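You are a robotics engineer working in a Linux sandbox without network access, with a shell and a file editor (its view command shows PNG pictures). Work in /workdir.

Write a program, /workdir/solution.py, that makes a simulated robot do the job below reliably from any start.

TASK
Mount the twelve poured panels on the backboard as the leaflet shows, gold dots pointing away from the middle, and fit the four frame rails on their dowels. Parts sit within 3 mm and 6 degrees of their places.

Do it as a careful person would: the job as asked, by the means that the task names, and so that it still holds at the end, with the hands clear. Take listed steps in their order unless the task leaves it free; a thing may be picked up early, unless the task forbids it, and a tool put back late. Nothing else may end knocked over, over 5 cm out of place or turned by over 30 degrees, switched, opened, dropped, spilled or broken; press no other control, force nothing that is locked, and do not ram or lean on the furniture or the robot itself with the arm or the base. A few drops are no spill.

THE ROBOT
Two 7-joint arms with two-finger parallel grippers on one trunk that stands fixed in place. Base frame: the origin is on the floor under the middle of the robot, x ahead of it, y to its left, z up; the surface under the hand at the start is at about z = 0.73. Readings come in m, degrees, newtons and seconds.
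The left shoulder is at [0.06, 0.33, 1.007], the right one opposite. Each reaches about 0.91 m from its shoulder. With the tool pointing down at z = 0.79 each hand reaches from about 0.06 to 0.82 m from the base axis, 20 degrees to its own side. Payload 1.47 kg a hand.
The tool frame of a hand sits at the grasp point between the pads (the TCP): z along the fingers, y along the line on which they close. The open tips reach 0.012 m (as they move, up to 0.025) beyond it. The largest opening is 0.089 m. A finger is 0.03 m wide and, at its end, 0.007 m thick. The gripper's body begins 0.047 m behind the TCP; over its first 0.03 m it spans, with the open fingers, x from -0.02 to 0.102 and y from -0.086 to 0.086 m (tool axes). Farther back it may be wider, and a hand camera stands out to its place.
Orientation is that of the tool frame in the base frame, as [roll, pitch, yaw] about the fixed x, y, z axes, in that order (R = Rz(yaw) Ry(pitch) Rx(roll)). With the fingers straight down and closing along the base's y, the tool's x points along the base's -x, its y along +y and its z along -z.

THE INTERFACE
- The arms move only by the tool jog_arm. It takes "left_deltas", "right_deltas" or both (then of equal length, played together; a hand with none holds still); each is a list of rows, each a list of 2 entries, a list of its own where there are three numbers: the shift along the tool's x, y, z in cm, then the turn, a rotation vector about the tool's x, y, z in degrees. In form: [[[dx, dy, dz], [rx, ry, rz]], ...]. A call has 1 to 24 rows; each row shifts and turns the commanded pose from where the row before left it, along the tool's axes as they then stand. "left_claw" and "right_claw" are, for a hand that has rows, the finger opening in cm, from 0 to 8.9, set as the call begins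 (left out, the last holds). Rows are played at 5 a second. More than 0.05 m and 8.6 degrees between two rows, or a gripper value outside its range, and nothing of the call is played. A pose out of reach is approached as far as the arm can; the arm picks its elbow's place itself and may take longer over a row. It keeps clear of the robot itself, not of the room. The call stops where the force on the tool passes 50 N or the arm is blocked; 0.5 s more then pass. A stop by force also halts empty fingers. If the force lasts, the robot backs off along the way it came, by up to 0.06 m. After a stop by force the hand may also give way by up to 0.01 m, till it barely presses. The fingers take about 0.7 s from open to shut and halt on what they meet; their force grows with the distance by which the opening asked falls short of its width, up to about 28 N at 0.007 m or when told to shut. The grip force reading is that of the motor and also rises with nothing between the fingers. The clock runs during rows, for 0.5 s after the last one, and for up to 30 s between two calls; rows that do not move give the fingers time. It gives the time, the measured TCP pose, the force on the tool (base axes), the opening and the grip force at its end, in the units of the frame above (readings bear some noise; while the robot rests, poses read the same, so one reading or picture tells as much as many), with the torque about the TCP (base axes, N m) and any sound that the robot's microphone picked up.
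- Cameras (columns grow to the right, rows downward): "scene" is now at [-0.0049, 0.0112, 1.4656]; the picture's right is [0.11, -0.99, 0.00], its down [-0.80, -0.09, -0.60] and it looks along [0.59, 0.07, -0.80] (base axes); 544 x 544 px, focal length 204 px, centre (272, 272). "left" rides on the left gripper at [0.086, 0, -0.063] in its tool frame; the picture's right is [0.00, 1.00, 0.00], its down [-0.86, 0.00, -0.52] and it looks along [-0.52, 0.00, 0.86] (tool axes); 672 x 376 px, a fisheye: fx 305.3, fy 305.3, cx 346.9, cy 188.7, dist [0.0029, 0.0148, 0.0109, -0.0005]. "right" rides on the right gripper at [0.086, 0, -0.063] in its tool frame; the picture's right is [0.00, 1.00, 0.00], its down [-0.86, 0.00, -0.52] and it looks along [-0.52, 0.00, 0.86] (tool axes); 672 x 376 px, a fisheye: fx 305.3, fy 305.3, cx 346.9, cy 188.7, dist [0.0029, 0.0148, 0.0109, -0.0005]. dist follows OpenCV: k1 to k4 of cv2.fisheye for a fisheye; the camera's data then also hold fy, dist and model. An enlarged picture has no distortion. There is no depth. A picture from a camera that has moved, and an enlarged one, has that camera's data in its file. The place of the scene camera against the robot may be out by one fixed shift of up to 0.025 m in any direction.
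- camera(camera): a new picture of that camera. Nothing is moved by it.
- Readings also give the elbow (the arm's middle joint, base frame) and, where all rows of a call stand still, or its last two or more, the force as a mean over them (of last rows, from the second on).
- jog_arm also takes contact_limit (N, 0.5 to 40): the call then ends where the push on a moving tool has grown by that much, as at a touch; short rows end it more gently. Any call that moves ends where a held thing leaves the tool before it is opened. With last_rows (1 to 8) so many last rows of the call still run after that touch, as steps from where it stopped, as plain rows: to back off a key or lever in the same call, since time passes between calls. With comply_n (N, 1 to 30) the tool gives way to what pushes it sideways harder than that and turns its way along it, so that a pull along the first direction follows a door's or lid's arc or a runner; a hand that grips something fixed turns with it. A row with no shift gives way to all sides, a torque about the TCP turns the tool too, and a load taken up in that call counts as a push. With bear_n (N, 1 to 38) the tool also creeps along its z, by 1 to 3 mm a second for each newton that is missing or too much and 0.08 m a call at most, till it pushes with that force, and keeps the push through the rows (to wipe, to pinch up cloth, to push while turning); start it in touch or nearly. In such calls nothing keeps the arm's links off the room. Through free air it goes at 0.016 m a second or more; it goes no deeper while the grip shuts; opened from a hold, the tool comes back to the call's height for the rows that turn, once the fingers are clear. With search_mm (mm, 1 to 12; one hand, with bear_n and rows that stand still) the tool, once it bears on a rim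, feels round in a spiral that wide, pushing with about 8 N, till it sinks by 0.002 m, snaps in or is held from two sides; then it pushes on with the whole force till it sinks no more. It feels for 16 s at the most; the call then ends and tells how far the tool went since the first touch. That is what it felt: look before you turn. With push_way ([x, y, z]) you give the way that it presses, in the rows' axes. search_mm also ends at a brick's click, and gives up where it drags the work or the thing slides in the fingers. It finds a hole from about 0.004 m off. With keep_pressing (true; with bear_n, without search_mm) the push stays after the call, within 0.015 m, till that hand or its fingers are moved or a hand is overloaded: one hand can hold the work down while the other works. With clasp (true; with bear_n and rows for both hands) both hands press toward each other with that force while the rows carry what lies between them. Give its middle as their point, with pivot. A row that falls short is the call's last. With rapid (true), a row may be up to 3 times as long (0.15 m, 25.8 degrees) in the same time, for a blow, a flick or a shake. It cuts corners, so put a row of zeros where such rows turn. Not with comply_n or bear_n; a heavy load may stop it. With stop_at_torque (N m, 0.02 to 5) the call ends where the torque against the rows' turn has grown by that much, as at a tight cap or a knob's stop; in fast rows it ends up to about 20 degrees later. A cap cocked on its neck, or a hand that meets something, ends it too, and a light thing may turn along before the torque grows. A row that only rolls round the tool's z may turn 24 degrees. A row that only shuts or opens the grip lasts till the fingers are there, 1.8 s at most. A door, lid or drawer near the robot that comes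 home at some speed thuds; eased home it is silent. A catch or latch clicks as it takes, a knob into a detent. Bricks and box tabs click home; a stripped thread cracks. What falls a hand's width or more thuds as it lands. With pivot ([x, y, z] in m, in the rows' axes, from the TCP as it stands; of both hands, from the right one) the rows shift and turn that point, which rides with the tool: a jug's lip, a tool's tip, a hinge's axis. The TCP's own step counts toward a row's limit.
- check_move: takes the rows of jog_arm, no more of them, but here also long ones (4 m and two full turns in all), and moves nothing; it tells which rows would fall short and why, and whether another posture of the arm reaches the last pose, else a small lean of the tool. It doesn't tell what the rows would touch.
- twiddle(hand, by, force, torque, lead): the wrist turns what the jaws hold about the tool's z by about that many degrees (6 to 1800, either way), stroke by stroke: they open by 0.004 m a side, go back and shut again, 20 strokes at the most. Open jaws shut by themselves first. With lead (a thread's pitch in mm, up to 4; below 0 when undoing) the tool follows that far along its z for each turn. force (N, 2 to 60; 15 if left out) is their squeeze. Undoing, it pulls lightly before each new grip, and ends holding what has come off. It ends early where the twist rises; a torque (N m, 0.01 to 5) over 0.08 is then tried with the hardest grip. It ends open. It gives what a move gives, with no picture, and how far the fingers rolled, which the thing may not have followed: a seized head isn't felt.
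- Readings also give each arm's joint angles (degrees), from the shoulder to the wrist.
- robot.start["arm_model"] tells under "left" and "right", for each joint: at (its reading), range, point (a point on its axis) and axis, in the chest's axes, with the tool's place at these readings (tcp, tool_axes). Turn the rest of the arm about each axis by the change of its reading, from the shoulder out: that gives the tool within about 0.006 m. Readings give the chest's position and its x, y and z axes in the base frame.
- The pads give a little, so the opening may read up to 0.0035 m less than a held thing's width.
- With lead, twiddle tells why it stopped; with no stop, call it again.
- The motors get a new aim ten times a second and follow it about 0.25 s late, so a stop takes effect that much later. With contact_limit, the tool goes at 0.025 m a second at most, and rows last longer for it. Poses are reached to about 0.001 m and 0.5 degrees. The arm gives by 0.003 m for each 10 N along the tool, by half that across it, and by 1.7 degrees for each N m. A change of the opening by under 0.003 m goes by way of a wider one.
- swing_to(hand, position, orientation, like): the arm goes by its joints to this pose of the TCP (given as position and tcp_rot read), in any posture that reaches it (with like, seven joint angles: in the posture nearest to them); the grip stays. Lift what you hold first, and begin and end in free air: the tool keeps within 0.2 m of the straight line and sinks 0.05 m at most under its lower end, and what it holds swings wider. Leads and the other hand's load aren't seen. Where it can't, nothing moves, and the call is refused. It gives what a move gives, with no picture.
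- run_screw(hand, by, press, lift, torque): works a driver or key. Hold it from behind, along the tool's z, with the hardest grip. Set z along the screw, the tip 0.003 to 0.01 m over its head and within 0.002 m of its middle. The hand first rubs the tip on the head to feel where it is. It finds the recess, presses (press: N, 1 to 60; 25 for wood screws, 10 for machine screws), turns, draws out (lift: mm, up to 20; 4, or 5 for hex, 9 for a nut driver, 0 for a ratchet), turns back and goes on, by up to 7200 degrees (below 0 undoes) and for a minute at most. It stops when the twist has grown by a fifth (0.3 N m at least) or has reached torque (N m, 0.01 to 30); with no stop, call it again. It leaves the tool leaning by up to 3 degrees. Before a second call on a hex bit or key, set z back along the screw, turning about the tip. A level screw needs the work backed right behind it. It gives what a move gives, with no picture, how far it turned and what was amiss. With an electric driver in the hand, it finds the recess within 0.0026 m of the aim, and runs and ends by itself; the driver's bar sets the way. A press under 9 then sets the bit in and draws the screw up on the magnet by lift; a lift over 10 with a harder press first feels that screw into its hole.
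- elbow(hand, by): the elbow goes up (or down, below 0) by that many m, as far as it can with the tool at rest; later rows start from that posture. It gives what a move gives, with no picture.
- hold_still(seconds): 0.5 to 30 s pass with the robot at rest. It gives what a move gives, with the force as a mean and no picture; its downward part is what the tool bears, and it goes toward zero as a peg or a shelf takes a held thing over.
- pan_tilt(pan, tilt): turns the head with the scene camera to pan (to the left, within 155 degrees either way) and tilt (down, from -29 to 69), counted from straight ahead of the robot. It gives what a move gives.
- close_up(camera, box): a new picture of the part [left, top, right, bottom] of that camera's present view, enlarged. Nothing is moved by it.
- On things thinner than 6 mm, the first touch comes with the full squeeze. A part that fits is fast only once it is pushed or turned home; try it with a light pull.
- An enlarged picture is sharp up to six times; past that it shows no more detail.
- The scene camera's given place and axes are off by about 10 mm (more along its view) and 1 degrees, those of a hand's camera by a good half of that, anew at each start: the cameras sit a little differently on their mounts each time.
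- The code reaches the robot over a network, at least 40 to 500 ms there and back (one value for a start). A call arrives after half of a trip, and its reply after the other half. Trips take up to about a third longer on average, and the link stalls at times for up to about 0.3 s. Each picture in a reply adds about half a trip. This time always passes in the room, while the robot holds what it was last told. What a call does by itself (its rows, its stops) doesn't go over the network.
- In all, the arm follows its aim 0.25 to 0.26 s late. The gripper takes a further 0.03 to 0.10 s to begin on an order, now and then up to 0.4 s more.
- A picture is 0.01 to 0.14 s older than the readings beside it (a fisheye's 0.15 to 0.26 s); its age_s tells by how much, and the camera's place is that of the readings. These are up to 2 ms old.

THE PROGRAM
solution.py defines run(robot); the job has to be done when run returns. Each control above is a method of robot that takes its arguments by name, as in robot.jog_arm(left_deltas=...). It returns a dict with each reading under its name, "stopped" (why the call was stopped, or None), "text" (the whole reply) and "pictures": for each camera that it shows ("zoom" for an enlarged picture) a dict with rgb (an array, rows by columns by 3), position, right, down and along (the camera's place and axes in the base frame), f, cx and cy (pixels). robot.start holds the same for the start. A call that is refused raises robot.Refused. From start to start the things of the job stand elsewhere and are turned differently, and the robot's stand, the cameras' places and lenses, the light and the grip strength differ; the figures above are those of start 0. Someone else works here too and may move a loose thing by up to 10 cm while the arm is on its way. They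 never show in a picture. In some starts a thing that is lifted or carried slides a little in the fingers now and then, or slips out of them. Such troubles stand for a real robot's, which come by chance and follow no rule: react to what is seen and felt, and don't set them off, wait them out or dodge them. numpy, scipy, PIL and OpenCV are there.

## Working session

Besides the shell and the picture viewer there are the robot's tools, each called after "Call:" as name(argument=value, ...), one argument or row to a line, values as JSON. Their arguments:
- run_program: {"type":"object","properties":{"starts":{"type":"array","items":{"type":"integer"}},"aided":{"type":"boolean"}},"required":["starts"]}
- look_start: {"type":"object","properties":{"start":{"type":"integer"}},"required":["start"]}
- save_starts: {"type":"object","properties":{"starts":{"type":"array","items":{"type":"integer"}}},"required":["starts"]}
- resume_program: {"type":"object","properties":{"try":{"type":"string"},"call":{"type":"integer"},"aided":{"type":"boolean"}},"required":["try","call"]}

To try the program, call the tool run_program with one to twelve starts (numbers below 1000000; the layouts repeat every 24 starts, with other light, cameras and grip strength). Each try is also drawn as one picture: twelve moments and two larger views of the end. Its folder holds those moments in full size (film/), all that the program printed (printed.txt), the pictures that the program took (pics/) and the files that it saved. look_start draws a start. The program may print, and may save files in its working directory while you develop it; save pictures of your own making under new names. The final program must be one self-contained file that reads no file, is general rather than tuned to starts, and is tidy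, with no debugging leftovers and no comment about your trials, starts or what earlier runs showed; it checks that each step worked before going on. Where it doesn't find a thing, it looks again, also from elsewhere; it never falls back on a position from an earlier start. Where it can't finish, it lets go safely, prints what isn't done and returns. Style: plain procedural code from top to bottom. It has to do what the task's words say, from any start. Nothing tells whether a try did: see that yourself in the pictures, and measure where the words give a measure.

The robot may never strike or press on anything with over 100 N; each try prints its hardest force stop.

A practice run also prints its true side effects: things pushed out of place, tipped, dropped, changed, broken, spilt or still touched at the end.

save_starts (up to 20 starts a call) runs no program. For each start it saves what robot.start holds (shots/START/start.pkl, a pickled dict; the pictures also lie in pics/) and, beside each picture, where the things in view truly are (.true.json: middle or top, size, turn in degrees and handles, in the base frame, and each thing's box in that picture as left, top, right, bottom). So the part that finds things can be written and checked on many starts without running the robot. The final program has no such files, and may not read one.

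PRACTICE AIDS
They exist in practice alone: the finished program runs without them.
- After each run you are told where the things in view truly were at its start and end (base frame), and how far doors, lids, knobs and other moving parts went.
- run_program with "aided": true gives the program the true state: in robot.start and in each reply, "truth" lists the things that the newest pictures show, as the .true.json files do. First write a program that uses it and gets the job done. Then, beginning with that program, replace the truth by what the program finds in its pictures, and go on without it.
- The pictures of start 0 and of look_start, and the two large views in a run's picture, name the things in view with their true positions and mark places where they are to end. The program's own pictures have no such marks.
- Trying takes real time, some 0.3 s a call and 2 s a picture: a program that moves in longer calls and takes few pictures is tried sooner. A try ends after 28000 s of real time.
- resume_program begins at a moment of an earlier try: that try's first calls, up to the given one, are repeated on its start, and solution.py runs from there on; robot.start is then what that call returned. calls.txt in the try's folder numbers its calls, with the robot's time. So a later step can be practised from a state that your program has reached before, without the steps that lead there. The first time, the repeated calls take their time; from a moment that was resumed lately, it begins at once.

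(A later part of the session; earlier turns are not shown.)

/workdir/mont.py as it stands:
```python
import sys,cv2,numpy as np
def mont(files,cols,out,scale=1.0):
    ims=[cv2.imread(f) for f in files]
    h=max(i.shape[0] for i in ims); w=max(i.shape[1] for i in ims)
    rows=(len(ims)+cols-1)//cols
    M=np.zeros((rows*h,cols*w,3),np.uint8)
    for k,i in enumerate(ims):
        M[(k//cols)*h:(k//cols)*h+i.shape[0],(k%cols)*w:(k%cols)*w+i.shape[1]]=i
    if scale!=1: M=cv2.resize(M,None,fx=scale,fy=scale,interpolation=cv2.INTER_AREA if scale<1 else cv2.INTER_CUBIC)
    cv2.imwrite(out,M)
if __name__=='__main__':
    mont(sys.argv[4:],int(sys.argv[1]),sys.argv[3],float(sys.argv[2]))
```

Call:
run_program(
  starts=[0],
  aided=true,
)

```text
start 0: the program ran to its end; ended at 20 s after 17 calls; force stops 0; side effects: none; picture: runs/004_start0/film.png
truly, at the start (base frame, m): purple poured panel middle [0.318, -0.347, 0.749], turned 146.0 degrees; blue poured panel middle [0.314, 0.429, 0.749], turned -174.0 degrees; teal poured panel middle [0.465, -0.3, 0.749], turned -94.0 degrees; green poured panel middle [0.648, 0.385, 0.744], turned -126.0 degrees; pink poured panel middle [0.597, -0.372, 0.749], turned -142.0 degrees; black poured panel middle [0.475, 0.338, 0.749], turned 7.0 degrees; white poured panel middle [0.398, -0.211, 0.749], turned -90.0 degrees; yellow poured panel middle [0.553, 0.306, 0.749], turned 146.0 degrees; red poured panel middle [0.417, 0.5, 0.747], turned 52.0 degrees; orange poured panel middle [0.567, -0.282, 0.749], turned 161.0 degrees; brown poured panel middle [0.481, 0.413, 0.749], turned -175.0 degrees; grey poured panel middle [0.496, -0.399, 0.747], turned 52.0 degrees; long frame rail middle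 [0.31, 0.215, 0.755], turned -90.0 degrees; long frame rail middle [0.31, -0.115, 0.755], turned -90.0 degrees; short frame rail middle [0.48, 0.25, 0.755], turned 0.0 degrees; short frame rail middle [0.48, -0.15, 0.755], turned 0.0 degrees
truly, at the end (base frame, m): purple poured panel middle [0.318, -0.347, 0.749], turned 146.0 degrees; blue poured panel middle [0.314, 0.429, 0.749], turned -174.0 degrees; teal poured panel middle [0.465, -0.3, 0.749], turned -94.0 degrees; green poured panel middle [0.648, 0.385, 0.744], turned -126.0 degrees; pink poured panel middle [0.597, -0.372, 0.749], turned -142.0 degrees; black poured panel middle [0.475, 0.338, 0.749], turned 7.0 degrees; white poured panel middle [0.398, -0.211, 0.749], turned -90.0 degrees; yellow poured panel middle [0.553, 0.306, 0.749], turned 146.0 degrees; red poured panel middle [0.417, 0.5, 0.747], turned 52.0 degrees; orange poured panel middle [0.567, -0.282, 0.749], turned 161.0 degrees; brown poured panel middle [0.481, 0.413, 0.749], turned -175.0 degrees; grey poured panel middle [0.496, -0.399, 0.747], turned 52.0 degrees; long frame rail middle [0.31, 0.215, 0.755], turned -90.0 degrees; long frame rail middle [0.31, -0.115, 0.755], turned -90.0 degrees; short frame rail middle [0.48, 0.25, 0.755], turned 0.0 degrees; short frame rail middle [0.48, -0.15, 0.755], turned 0.0 degrees
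dict_keys(['stopped', 'text', 'clock', 'left_position', 'left_tcp_rot', 'left_force', 'left_moment', 'left_width', 'left_grip_force', 'left_joint angles', 'left_elbow', 'right_position', 'right_tcp_rot', 'right_force', 'right_moment', 'right_width', 'right_grip_force', 'right_joint angles', 'right_elbow', 'chest position', 'chest axes', 'head pan, tilt', 'truth', 'pictures', 'arm_model'])
left t 2.6 err mm [-2.4  0.3  1.5] deg [ 0.  -0.  -0.1] F [0.4, 1.3, -0.3] w 0.0887 []
clock: 2.6
left_position: [0.4176, 0.3503, 1.0015]
left_tcp_rot: [180.0, 0.0, 179.9]
left_force: [0.4, 1.3, -0.3]
left_moment: [-0.02, -0.01, -0.02]
left_width: 0.0887
left_grip_force: 0.0
left_joint angles: [48.3, -32.7, -42.5, 132.6, -22.3, 73.9, -162.9]
left_elbow: [0.005, 0.4461, 1.2737]
right_position: [0.4033, -0.2267, 1.0614]
right_tcp_rot: [180.0, 0.0, 179.9]
right_force: [-0.5, -0.1, 0.5]
right_moment: [0.0, -0.02, 0.01]
right_width: 0.0886
right_grip_force: 0.1
right_joint angles: [65.5, -31.4, -37.3, 123.6, -18.6, 82.7, -145.0]
right_elbow: [0.0394, -0.4512, 1.2823]
left joints allow a turn about the tool's z of: [50.0, -360.0]
chest position: [-0.0001, 0.0002, 1.0069]
chest axes: [[1.0, 0.0, 0.0], [0.0, 1.0, 0.0], [0.0, 0.0, 1.0]]
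head pan, tilt: [6.6, 53.3]
STOP stopped in row 4 (right hand): the arm was blocked (forearm on something outside); the commanded pose is now the measured one
right t 4.2 err mm [-6.6 48.  24.6] deg [-0.2 -0.   0.1] F [0.3, 0.6, -0.2] w 0.0886 []
taken
4.95 times; it has an f, cx and cy of its own
{'position': array([-0.0045,  0.0118,  1.4656]), 'right': array([ 1.150e-01, -9.934e-01,  4.000e-04]), 'down': array([-0.797 , -0.0925, -0.5969]), 'along': array([ 0.593 ,  0.0683, -0.8023]), 'f': 1011.3, 'cx': 207.7, 'cy': 553.9, 'age_s': 0.038, 'rgb': (544, 544, 3)}
left t 8.4 err mm [0.8 2.8 1.7] deg [-0.09 -0.    0.15] F [0.0, 0.0, 0.1] w 0.0887 []
1.24 times; it has an f, cx and cy of its own
{'position': array([0.4433, 0.0522, 0.9932]), 'right': array([-0.002 ,  1.    , -0.0014]), 'down': array([0.484 , 0.0021, 0.875 ]), 'along': array([ 0.875,  0.001, -0.484]), 'f': 377.2, 'cx': 328.8, 'cy': 337.5, 'age_s': 0.199, 'rgb': (672, 672, 3)}
left t 11.6 err mm [-1.1 -0.4  0.5] deg [-0.18 -0.6  -0.3 ] F [-0.2, -1.0, 0.6] w 0.0887 []
left t 14.8 err mm [-1.3 -1.4 -0.5] deg [0.3 0.5 0.2] F [0.4, -0.1, 0.4] w 0.0887 []
left t 19.2 err mm [-0.4 -0.5 -2.7] deg [-0.1  0.3 -0.1] F [0.1, 0.3, -0.3] w 0.0887 []
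```

View /workdir/runs/004_start0/film.png

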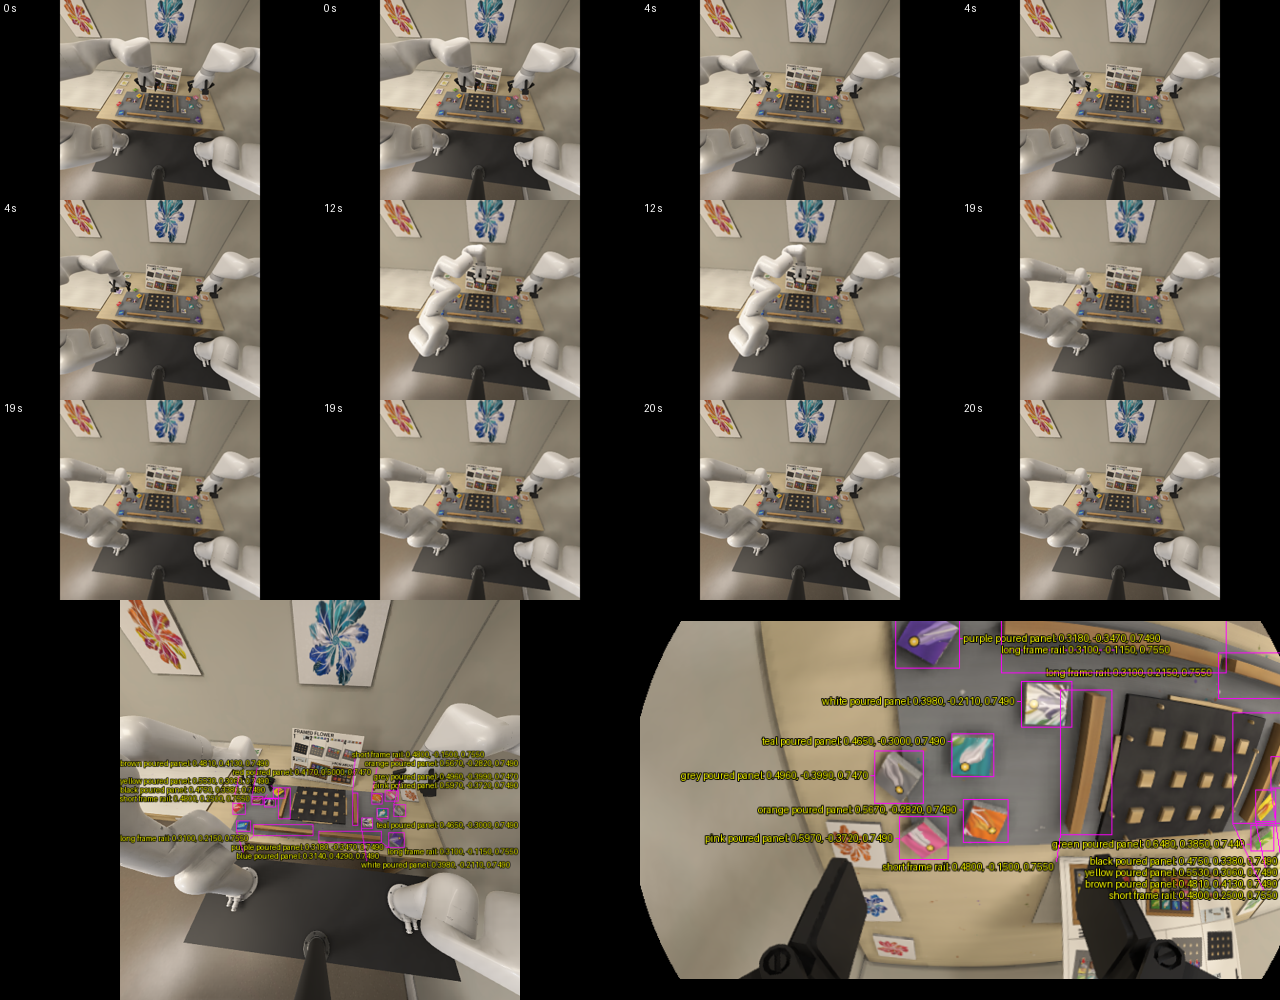

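```bash
cd /workdir; ls -R runs/004_start0; cat runs/004_start0/calls.txt
```

```text
runs/004_start0:
calls.txt
film
film.png
pics
printed.txt
solution.py

runs/004_start0/film:
00_0s.png
01_0s.png
02_4s.png
03_4s.png
04_4s.png
05_12s.png
06_12s.png
07_19s.png
08_19s.png
09_19s.png
10_20s.png
11_20s.png

runs/004_start0/pics:
000_left.json
000_left.png
000_right.json
000_right.png
000_scene.json
000_scene.png
003_scene.json
003_scene.png
004_zoom.json
004_zoom.png
005_zoom.json
005_zoom.png
007_left.json
007_left.png
008_zoom.json
008_zoom.png
011_left.json
011_left.png
012_zoom.json
012_zoom.png
014_left.json
014_left.png
015_zoom.json
015_zoom.png
018_left.json
018_left.png
019_zoom.json
019_zoom.png
1 2.6 s jog_arm
2 4.2 s jog_arm
3 4.4 s camera
4 4.8 s close_up
5 5.2 s close_up
6 8.4 s jog_arm
7 8.7 s camera
8 9.1 s close_up
9 11.6 s jog_arm
10 11.8 s camera
11 12.2 s close_up
12 14.8 s jog_arm
13 15.1 s camera
14 15.4 s close_up
15 19.2 s jog_arm
16 19.4 s camera
17 19.8 s close_up
```

View /workdir/runs/004_start0/pics/008_zoom.png

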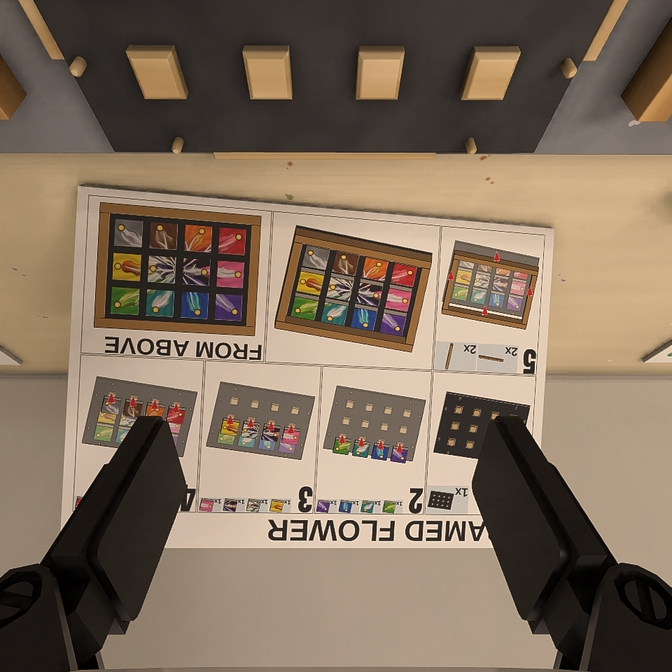

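View /workdir/runs/004_start0/pics/004_zoom.png

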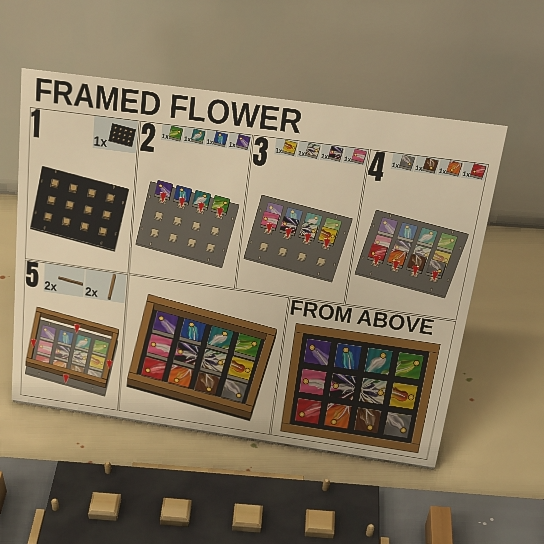

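View /workdir/runs/004_start0/pics/012_zoom.png

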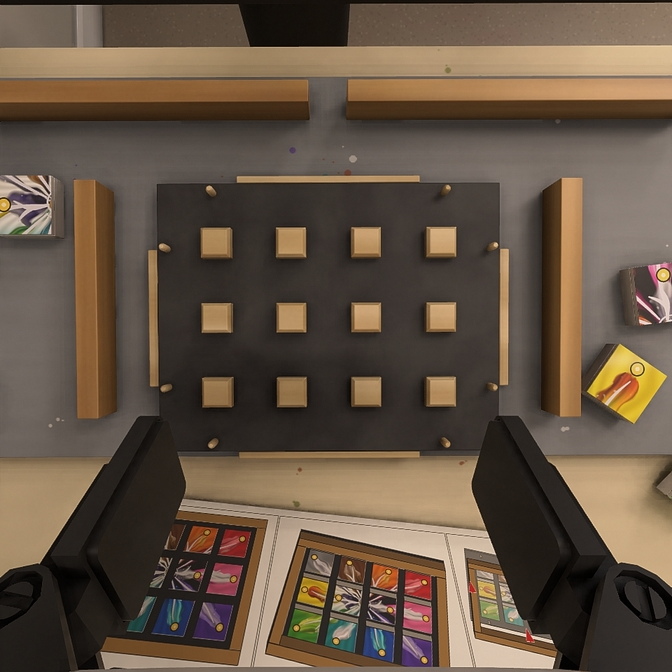

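View /workdir/runs/004_start0/pics/019_zoom.png

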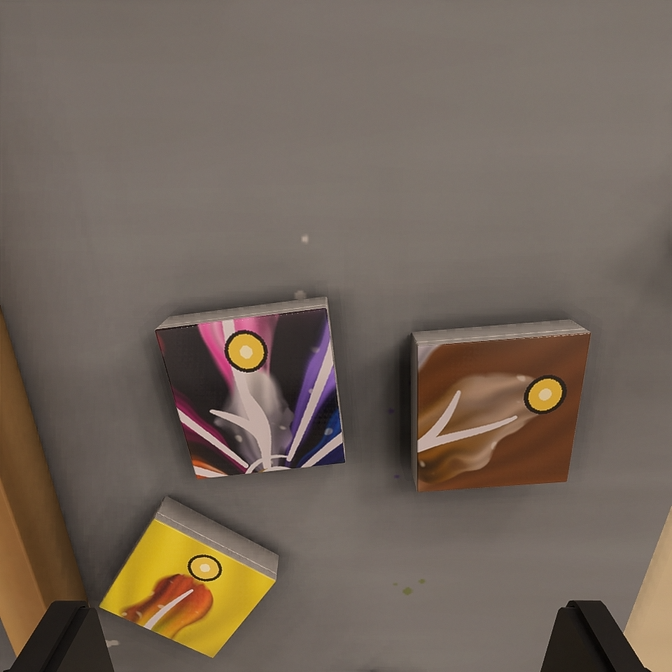

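```bash
cd /workdir; cat > geo.py <<'E'
import numpy as np, cv2, json, pickle
def load(png):
    c=json.load(open(png[:-4]+'.json'))
    c={k:(np.array(v) if isinstance(v,list) else v) for k,v in c.items()}
    c['rgb']=cv2.imread(png)[:,:,::-1].copy()
    return c
def axes(c): return np.stack([c['right'],c['down'],c['along']],1)
def proj(c,P):
    q=(np.asarray(P,float)-c['position'])@axes(c)
    if c.get('model')=='fisheye':
        r=np.hypot(q[...,0],q[...,1])+1e-12; th=np.arctan2(r,q[...,2]); k=c['dist']
        d=th*(1+k[0]*th**2+k[1]*th**4+k[2]*th**6+k[3]*th**8)
        return np.stack([c['cx']+c['f']*d*q[...,0]/r,c['cy']+c['fy']*d*q[...,1]/r],-1)
    z=np.maximum(q[...,2],1e-6)
    return np.stack([c['cx']+c['f']*q[...,0]/z,c['cy']+c['f']*q[...,1]/z],-1)
def ray(c,uv):
    uv=np.asarray(uv,float)
    x=(uv[...,0]-c['cx'])/c['f']; y=(uv[...,1]-c['cy'])/c['f']
    if c.get('model')=='fisheye':
        d=np.hypot(x,y)+1e-12; th=d.copy(); k=c['dist']
        for i in range(10): th=d/(1+k[0]*th**2+k[1]*th**4+k[2]*th**6+k[3]*th**8)
        q=np.stack([np.sin(th)*x/d,np.sin(th)*y/d,np.cos(th)],-1)
    else:
        q=np.stack([x,y,np.ones_like(x)],-1); q/=np.linalg.norm(q,axis=-1,keepdims=True)
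    return q@axes(c).T
def onz(c,uv,z):
    d=ray(c,uv); return c['position']+d*((z-c['position'][2])/d[...,2])[...,None]
def ortho(c,z,x0,x1,y0,y1,res):
    xs=np.arange(x1,x0,-res); ys=np.arange(y1,y0,-res)
    P=np.stack(np.broadcast_arrays(xs[:,None],ys[None,:],z),-1)
    uv=proj(c,P).astype(np.float32)
    return cv2.remap(c['rgb'],uv[...,0],uv[...,1],cv2.INTER_LINEAR)
def save(n,im): cv2.imwrite(n,im[:,:,::-1] if im.ndim==3 else im)
E
python3 - <<'E'
from geo import *
c=load('runs/004_start0/pics/012_zoom.png')
print({k:v for k,v in c.items() if k!='rgb'})
for n,uv,z in [('blk',[[216,242],[290,242],[365,242],[440,242],[217,317],[218,391],[440,391]],0.762),('dow',[[210,189],[447,189],[162,247],[494,246],[164,388],[493,387],[212,445],[445,444]],0.765),('brd',[[157,184],[499,183],[161,452],[498,452]],0.752)]:
    print(n,np.round(onz(c,uv,z),4))
c=load('runs/004_start0/pics/000_scene.png')
print(onz(c,[[385,400],[405,540],[398,520]],0.0))
print(onz(c,[[440,348],[414,235],[340,210]],0.73))
c=load('shots/1/pics/000_left.png')
print(onz(c,[[178,60],[172,5],[165,60]],0.0), onz(c,[[20,100],[660,97],[120,350]],0.73))
E
python3 mont.py 3 1 v/m.png shots/{0,5,7,21,12,16}/pics/000_scene.png
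```

```text
{'position': array([0.5034, 0.0496, 1.077 ]), 'right': array([ 0.0044,  1.    , -0.0015]), 'down': array([ 0.9997, -0.0044,  0.0234]), 'along': array([ 0.0234, -0.0015, -0.9997]), 'f': 377.2, 'cx': 328.8, 'cy': 337.5, 'age_s': 0.199}
blk [[ 0.431  -0.0442  0.762 ]
 [ 0.4313  0.0173  0.762 ]
 [ 0.4316  0.0795  0.762 ]
 [ 0.4319  0.1418  0.762 ]
 [ 0.4933 -0.0441  0.762 ]
 [ 0.5552 -0.044   0.762 ]
 [ 0.556   0.1421  0.762 ]]
dow [[ 0.3884 -0.0478  0.765 ]
 [ 0.3894  0.1465  0.765 ]
 [ 0.4356 -0.0879  0.765 ]
 [ 0.436   0.1853  0.765 ]
 [ 0.5521 -0.0879  0.765 ]
 [ 0.5524  0.1851  0.765 ]
 [ 0.5999 -0.0486  0.765 ]
 [ 0.5998  0.1455  0.765 ]]
brd [[ 0.3792 -0.0971  0.752 ]
 [ 0.3798  0.1949  0.752 ]
 [ 0.6099 -0.0971  0.752 ]
 [ 0.611   0.1954  0.752 ]]
[[ 0.19170125 -0.6594336   0.        ]
 [-0.35323142 -0.63448085  0.        ]
 [-0.29548499 -0.61790164  0.        ]]
[[ 0.27611165 -0.55044462  0.73      ]
 [ 0.86094445 -0.62975528  0.73      ]
 [ 1.02897711 -0.26602339  0.73      ]]
[[ 0.44386311 -0.53512924  0.        ]
 [ 0.22186681 -0.53307194  0.        ]
 [ 0.43505848 -0.59703344  0.        ]] [[ 0.39473417 -0.50293911  0.73      ]
 [ 0.3969654   0.71364083  0.73      ]
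 [ 1.29638448 -0.71215908  0.73      ]]
```

View /workdir/v/m.png

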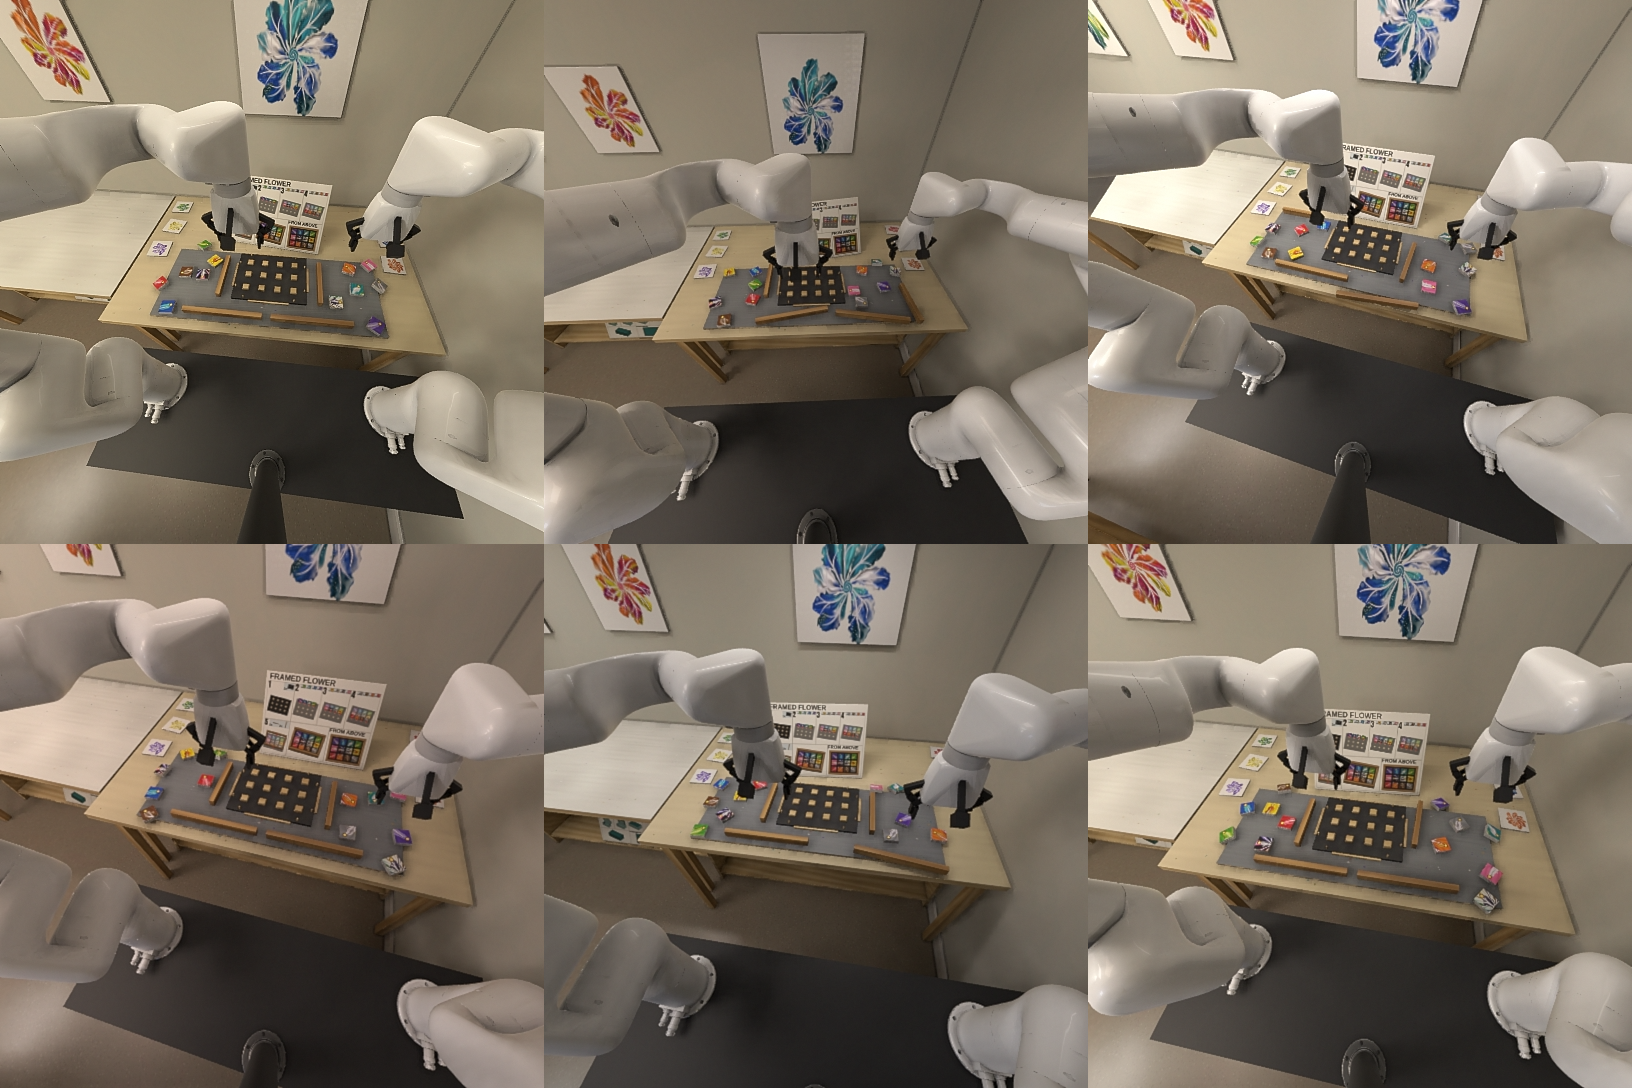

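```bash
cd /workdir; cat > lib0.py <<'E'
import numpy as np, cv2, pickle
from scipy.spatial.transform import Rotation as Rot
S={}
def rot(axis,deg):
    a=np.asarray(axis,float); a=a/np.linalg.norm(a)
    return cv2.Rodrigues(a*np.radians(deg))[0]
X,Y,Z=np.eye(3)
def pose(hand,r=None):
    r=r or S['r']
    return np.array(r[hand+'_position'],float), Rot.from_euler('xyz', r[hand+'_tcp_rot'], degrees=True).as_matrix()
def joints(hand): return np.array(S['r'][hand+'_joint angles'],float)
def down(yaw, pitch=0.0):
    return rot(Z,yaw) @ np.diag([-1.,1,-1]) @ rot(Y,pitch)
def fk(hand,q):
    m=S['model'][hand]; R=np.eye(3); t=np.array(S['chest'],float); pts=[];axs=[]
    for p,a,d in zip(m['point'],m['axis'],q-np.array(m['at'])):
        p=np.array(p); pts.append(R@p+t); axs.append(R@a)
        D=rot(a,d); t=t+R@(p-D@p); R=R@D
    return R@m['tcp']+t, R@np.array(m['tool_axes']).T, np.array(pts), np.array(axs)
def jac(p,pts,axs): return np.vstack([np.cross(axs,p-pts).T,axs.T])
def ik(hand,p,R,q0,q3=0.):
    q=np.array(q0,float)
    for i in range(100):
        pp,RR,pts,axs=fk(hand,q)
        e=np.r_[p-pp,0.3*cv2.Rodrigues(R@RR.T)[0].ravel(),0.01*np.radians(q3-q[2])]
        J=jac(pp,pts,axs); J[3:]*=0.3; J=np.vstack([J,0.01*np.eye(7)[2]])
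        dq=np.degrees(np.linalg.solve(J.T@J+1e-5*np.eye(7),J.T@e))
        q+=dq*min(1,15/np.abs(dq).max())
        if np.abs(dq).max()<0.01: break
    q[6]=(q[6]+180)%360-180
    return q,np.linalg.norm(e[:6])
def rows_to(p0,R0,p1,R1,step=0.045,turn=8.0):
    rv=Rot.from_matrix(R0.T@R1).as_rotvec(degrees=True)
    n=int(max(1,np.ceil(np.linalg.norm(p1-p0)/step),np.ceil(np.linalg.norm(rv)/turn)))
    rows=[];R=R0
    dR=Rot.from_rotvec(rv/n,degrees=True).as_matrix()
    for i in range(n):
        rows.append([(R.T@(p1-p0)/n*100).tolist(),(rv/n).tolist()])
        R=R@dR
    return rows
def init(robot):
    S.update(robot=robot,r=robot.start,log=[],cmd={})
    S['model']=robot.start['arm_model'] if 'arm_model' in robot.start else None
    S['chest']=robot.start['chest position']
    for h in ('left','right'): S['cmd'][h]=pose(h)
def rep(tag,hand,p,R):
    r=S['r'];p1,R1=pose(hand)
    S['log'].append((tag,hand,p,R,{k:v for k,v in r.items() if k not in('pictures','truth')}))
    print(tag,hand[0],r['clock'],'e',np.round((p1-p)*1000,1),np.round(Rot.from_matrix(R1@R.T).as_rotvec(degrees=True),1),'F',r[hand+'_force'],'w',r[hand+'_width'],r['stopped'] or '')
def go(hand,p,R=None,claw=None,step=0.045,rest=0,**kw):
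    p0,R0=S['cmd'][hand]; p=np.array(p,float)
    if R is None: R=R0
    rows=rows_to(p0,R0,p,R,step)+[[[0,0,0],[0,0,0]]]*rest
    S['cmd'][hand]=(p,R)
    while rows:
        a={hand+'_deltas':rows[:24]}; rows=rows[24:]
        if claw is not None: a[hand+'_claw']=claw
        S['r']=S['robot'].jog_arm(**a,**kw)
        if S['r']['stopped']: S['cmd'][hand]=pose(hand); break
    rep('go',hand,p,R)
    return S['r']
def swing(hand,p,R,q3=0.):
    p=np.array(p,float)
    q,e=ik(hand,p,R,joints(hand),q3)
    S['r']=S['robot'].swing_to(hand=hand,position=p.tolist(),orientation=Rot.from_matrix(R).as_euler('xyz',degrees=True).tolist(),like=q.tolist())
    S['cmd'][hand]=pose(hand)
    rep('sw',hand,p,R); print('   want',np.round(q),'got',np.round(joints(hand)),'elb',S['r'][hand+'_elbow'])
def snap(hand,box,tag):
    r=S['robot'].close_up(camera=hand,box=box) if box else S['robot'].camera(camera=hand)
    pic=r['pictures']['zoom' if box else hand]
    S['log'].append(('pic',tag,hand,pic,pose(hand,r) if hand+'_position' in r else (pose(hand) if hand!='scene' else None),list(r.keys())))
    return pic
def dump(): pickle.dump(S['log'],open('log.pkl','wb'))
E
cat > ex2.py <<'E'
def run(robot):
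    init(robot)
    try:
        swing('right',[0.35,-0.3,1.0],down(-90))
        print(S['r']['text'])
        B=np.array([0.49,0.05,0.76])
        for hand in ('left','right'):
            for yaw,pitch,dist in [(0,0,.3),(90,0,.3),(180,0,.3),(270,0,.3),(0,31,.3),(90,31,.25),(270,31,.25)]:
                R=down(yaw,pitch); al=R@np.array([-.52,0,.86])
                p=B-al*dist-R@np.array([.086,0,-.063])
                try: swing(hand,p,R)
                except robot.Refused as e: print('refused',e); continue
                robot.hold_still(seconds=0.5)
                S['r']=robot.hold_still(seconds=0.5)
                snap(hand,[197,39,497,339],'cal')
            if hand=='left':
                swing('left',[0.58,0.0,0.92],down(0,-30)); S['r']=robot.hold_still(seconds=0.5)
                snap('left',None,'leaf')
                snap('left',[247,50,447,250],'leaf')
                swing('left',[0.4,0.4,0.95],down(90))
        swing('right',[0.35,-0.25,1.0],down(-90))
        go('left',[0.475,0.338,0.85],down(97),claw=6.5)
        go('left',[0.475,0.338,0.85],down(7))
        go('left',[0.475,0.338,0.78],rest=2)
        snap('left',None,'pre')
        go('left',[0.475,0.338,0.765],rest=2)
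        snap('left',None,'pre')
    finally: dump()
E
cat lib0.py ex2.py > solution.py
```

```text
(no output)
```

Call:
run_program(
  starts=[0],
)

```text
start 0: the program ran to its end; ended at 108 s after 66 calls; force stops 0; side effects: none; picture: runs/005_start0/film.png
truly, at the start (base frame, m): purple poured panel middle [0.318, -0.347, 0.749], turned 146.0 degrees; blue poured panel middle [0.314, 0.429, 0.749], turned -174.0 degrees; teal poured panel middle [0.465, -0.3, 0.749], turned -94.0 degrees; green poured panel middle [0.648, 0.385, 0.744], turned -126.0 degrees; pink poured panel middle [0.597, -0.372, 0.749], turned -142.0 degrees; black poured panel middle [0.475, 0.338, 0.749], turned 7.0 degrees; white poured panel middle [0.398, -0.211, 0.749], turned -90.0 degrees; yellow poured panel middle [0.553, 0.306, 0.749], turned 146.0 degrees; red poured panel middle [0.417, 0.5, 0.747], turned 52.0 degrees; orange poured panel middle [0.567, -0.282, 0.749], turned 161.0 degrees; brown poured panel middle [0.481, 0.413, 0.749], turned -175.0 degrees; grey poured panel middle [0.496, -0.399, 0.747], turned 52.0 degrees; long frame rail middle [0.31, 0.215, 0.755], turned -90.0 degrees; long frame rail middle [0.31, -0.115, 0.755], turned -90.0 degrees; short frame rail middle [0.48, 0.25, 0.755], turned 0.0 degrees; short frame rail middle [0.48, -0.15, 0.755], turned 0.0 degrees
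truly, at the end (base frame, m): purple poured panel middle [0.318, -0.347, 0.749], turned 146.0 degrees; blue poured panel middle [0.314, 0.429, 0.749], turned -174.0 degrees; teal poured panel middle [0.465, -0.3, 0.749], turned -94.0 degrees; green poured panel middle [0.648, 0.385, 0.744], turned -126.0 degrees; pink poured panel middle [0.597, -0.372, 0.749], turned -142.0 degrees; black poured panel middle [0.475, 0.338, 0.749], turned 7.0 degrees; white poured panel middle [0.398, -0.211, 0.749], turned -90.0 degrees; yellow poured panel middle [0.553, 0.306, 0.749], turned 146.0 degrees; red poured panel middle [0.417, 0.5, 0.747], turned 52.0 degrees; orange poured panel middle [0.567, -0.282, 0.749], turned 161.0 degrees; brown poured panel middle [0.481, 0.413, 0.749], turned -175.0 degrees; grey poured panel middle [0.496, -0.399, 0.747], turned 52.0 degrees; long frame rail middle [0.31, 0.215, 0.755], turned -90.0 degrees; long frame rail middle [0.31, -0.115, 0.755], turned -90.0 degrees; short frame rail middle [0.48, 0.25, 0.755], turned 0.0 degrees; short frame rail middle [0.48, -0.15, 0.755], turned 0.0 degrees
 34.5 e [-0.1 -0.2  0.1] [ 0.1 -0.1  0.1] F [-0.4, -0.8, 0.2] w 0.0887 
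   want [  19.    3.    0.  128.   42.   46. -100.] got [  20.    3.   -1.  128.   42.   46. -100.] elb [0.1241, 0.3103, 1.2976]
sw l 43.1 e [-0.4 -0.4 -0.3] [ 0.2 -0.1  0. ] F [0.2, -0.2, -0.1] w 0.0887 
   want [ 46.  34.   0.  80. -21.  90. 141.] got [ 47.  34.  -2.  80. -20.  90. 140.] elb [0.1994, 0.1791, 1.2221]
sw l 52.0 e [-0.2 -0.2 -0.2] [ 0.1 -0.2 -0.1] F [-0.6, 0.7, 0.3] w 0.0887 
   want [  36.   17.   -0.  112.  -35.   31. -117.] got [  35.   17.    1.  112.  -36.   30. -117.] elb [0.1727, 0.2532, 1.2728]
sw l 55.9 e [0.4 0.  0.6] [-0.  -0.2  0. ] F [0.1, 0.4, 0.6] w 0.0887 
   want [ -12.  -23.   -0.  142.   -0.   61. -102.] got [ -11.  -23.   -0.  142.   -0.   60. -102.] elb [-0.0073, 0.3195, 1.2964]
sw r 58.5 e [ 1.  -0.7  0.1] [-0.1 -0.1 -0.2] F [-0.7, 0.4, 0.8] w 0.0886 
   want [  47.   11.    0.  106.    0.   64. -133.] got [  44.   11.    2.  106.   -1.   64. -133.] elb [0.1327, -0.2563, 1.2842]
sw r 68.2 e [0.3 0.2 0.6] [-0.   0.2  0.2] F [0.1, 0.2, 0.9] w 0.0886 
   want [ 36.  12.   0. 104.   0.  64. 126.] got [ 39.  12.  -4. 104.   1.  64. 125.] elb [0.1502, -0.2631, 1.2783]
sw r 73.8 e [0.4 0.9 0.1] [-0.  -0.   0.2] F [0.0, -0.2, -0.5] w 0.0886 
   want [37. 33.  0. 74. -0. 73. 37.] got [37. 33.  1. 74. -1. 73. 37.] elb [0.2204, -0.2082, 1.2254]
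sw r 79.3 e [-0.  -0.   0.1] [-0.1 -0.1 -0.1] F [1.1, -0.3, 0.1] w 0.0886 
   want [ 46.  31.   0.  76.  -0.  73. -44.] got [ 46.  31.  -0.  76.   0.  72. -44.] elb [0.1946, -0.1879, 1.2312]
refused it found no way there; nothing moved
sw r 87.0 e [-0.5  0.4  0.9] [ 0.3 -0.3 -0.1] F [-0.3, -0.2, 0.0] w 0.0886 
   want [ 52.  59.  -0.  37. -19. 109. 140.] got [ 54.  58.  -6.  38. -15. 107. 139.] elb [0.2256, -0.1064, 1.1173]
sw r 94.3 e [-0.4 -0.3  0.7] [0.1 0.1 0.1] F [-0.9, -0.6, 0.5] w 0.0886 
   want [ 24. 123.  -0. -77.  32. 116. -47.] got [  28.   35.   -7.   83. -140.  -56.   91.] elb [0.2494, -0.2381, 1.217]
sw r 99.4 e [-0.5 -0.2  0.2] [ 0.2 -0.  -0.1] F [-0.3, -0.5, -0.6] w 0.0886 
   want [  15.   -4.   -0.  116. -180.  -68.  105.] got [ -31.   -6.   43.  116. -175.  -68.  100.] elb [0.0826, -0.3043, 1.3021]
go l 100.9 e [-1.2  0.4 -1.1] [ 0.1  0.4 -0.1] F [0.5, 0.0, -0.4] w 0.0647 
go l 104.1 e [-0.7 -0.6 -0.8] [ 0.1  0.  -0.2] F [-0.3, -0.5, -0.2] w 0.0647 
go l 105.6 e [-1.4 -0.5 -1.8] [ 0.1  0.  -0.1] F [0.6, -0.1, 0.0] w 0.0647 
go l 107.3 e [-2.3  0.2 -1.7] [ 0.1  0.  -0.1] F [0.7, -1.4, 0.4] w 0.0647
```

```bash
cd /workdir; head -c 1500 runs/005_start0/printed.txt | grep -v "^left_\|^right_\|chest"; ls runs/005_start0 runs/005_start0/pics | grep -v json | tr '\n' ' '; python3 mont.py 3 0.7 v/m.png $(ls runs/005_start0/pics/*zoom.png | head -8)
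```

```text
sw r 2.1 e [-0.6  0.  -0.4] [-0.  -0.  -0.4] F [-0.4, 0.1, 0.4] w 0.0886 
   want [  6. -37.  -0. 144.  -0.  73. -84.] got [  7. -37.  -1. 144.  -0.  73. -83.] elb [-0.0768, -0.347, 1.272]
clock: 2.1
head pan, tilt: [6.6, 53.3]
sw l 3.5 e [ 0.4 -0.5 -0.7] [ 0.4  0.1 -0.1] F [0.1, 0.5, -0.1] w 0.0887 
   want [  38.   -2.   -0.  121.   -0.   61. -142.] got [  39.   -1.   -1.  121.   -0.   61. -142.] elb [0.0953, 0.3031, 1.3033]
sw l 9.1 e [ 0.1 -0.2 -0.4] [-0.2  0.1 -0.1] F [-0.9, 1.0, -0.5] w 0.0887 
   want [ 39.  17.  -0.  98.  -0.  66. -51.] got [ 38.  17.   1.  98.   0.  66. -51.] elb [0.1649, 0.2451, 1.2713]
sw l 14.6 e [0.1 0.  0.4] [-0.   0.2  0.1] F [-0.6, -0.3, 0.1] w 0.0887 
   want [29. 20. -0. 92. -0. 67. 29.] got [30. 20. -1. 92.  0. 67. 29.] elb [0.1936, 0.2547, 1.261]
sw l 20.1 e [-0.3 -0.3  0.1
runs/005_start0: calls.txt film film.png log.pkl pics printed.txt solution.py  runs/005_start0/pics: 000_left.png 000_right.png 000_scene.png 006_zoom.png 011_zoom.png 016_zoom.png 021_zoom.png 026_zoom.png 031_zoom.png 036_zoom.png 040_left.png 041_zoom.png 047_zoom.png 052_zoom.png 057_zoom.png 062_zoom.png 068_zoom.png 073_zoom.png 079_left.png 082_left.png 
```

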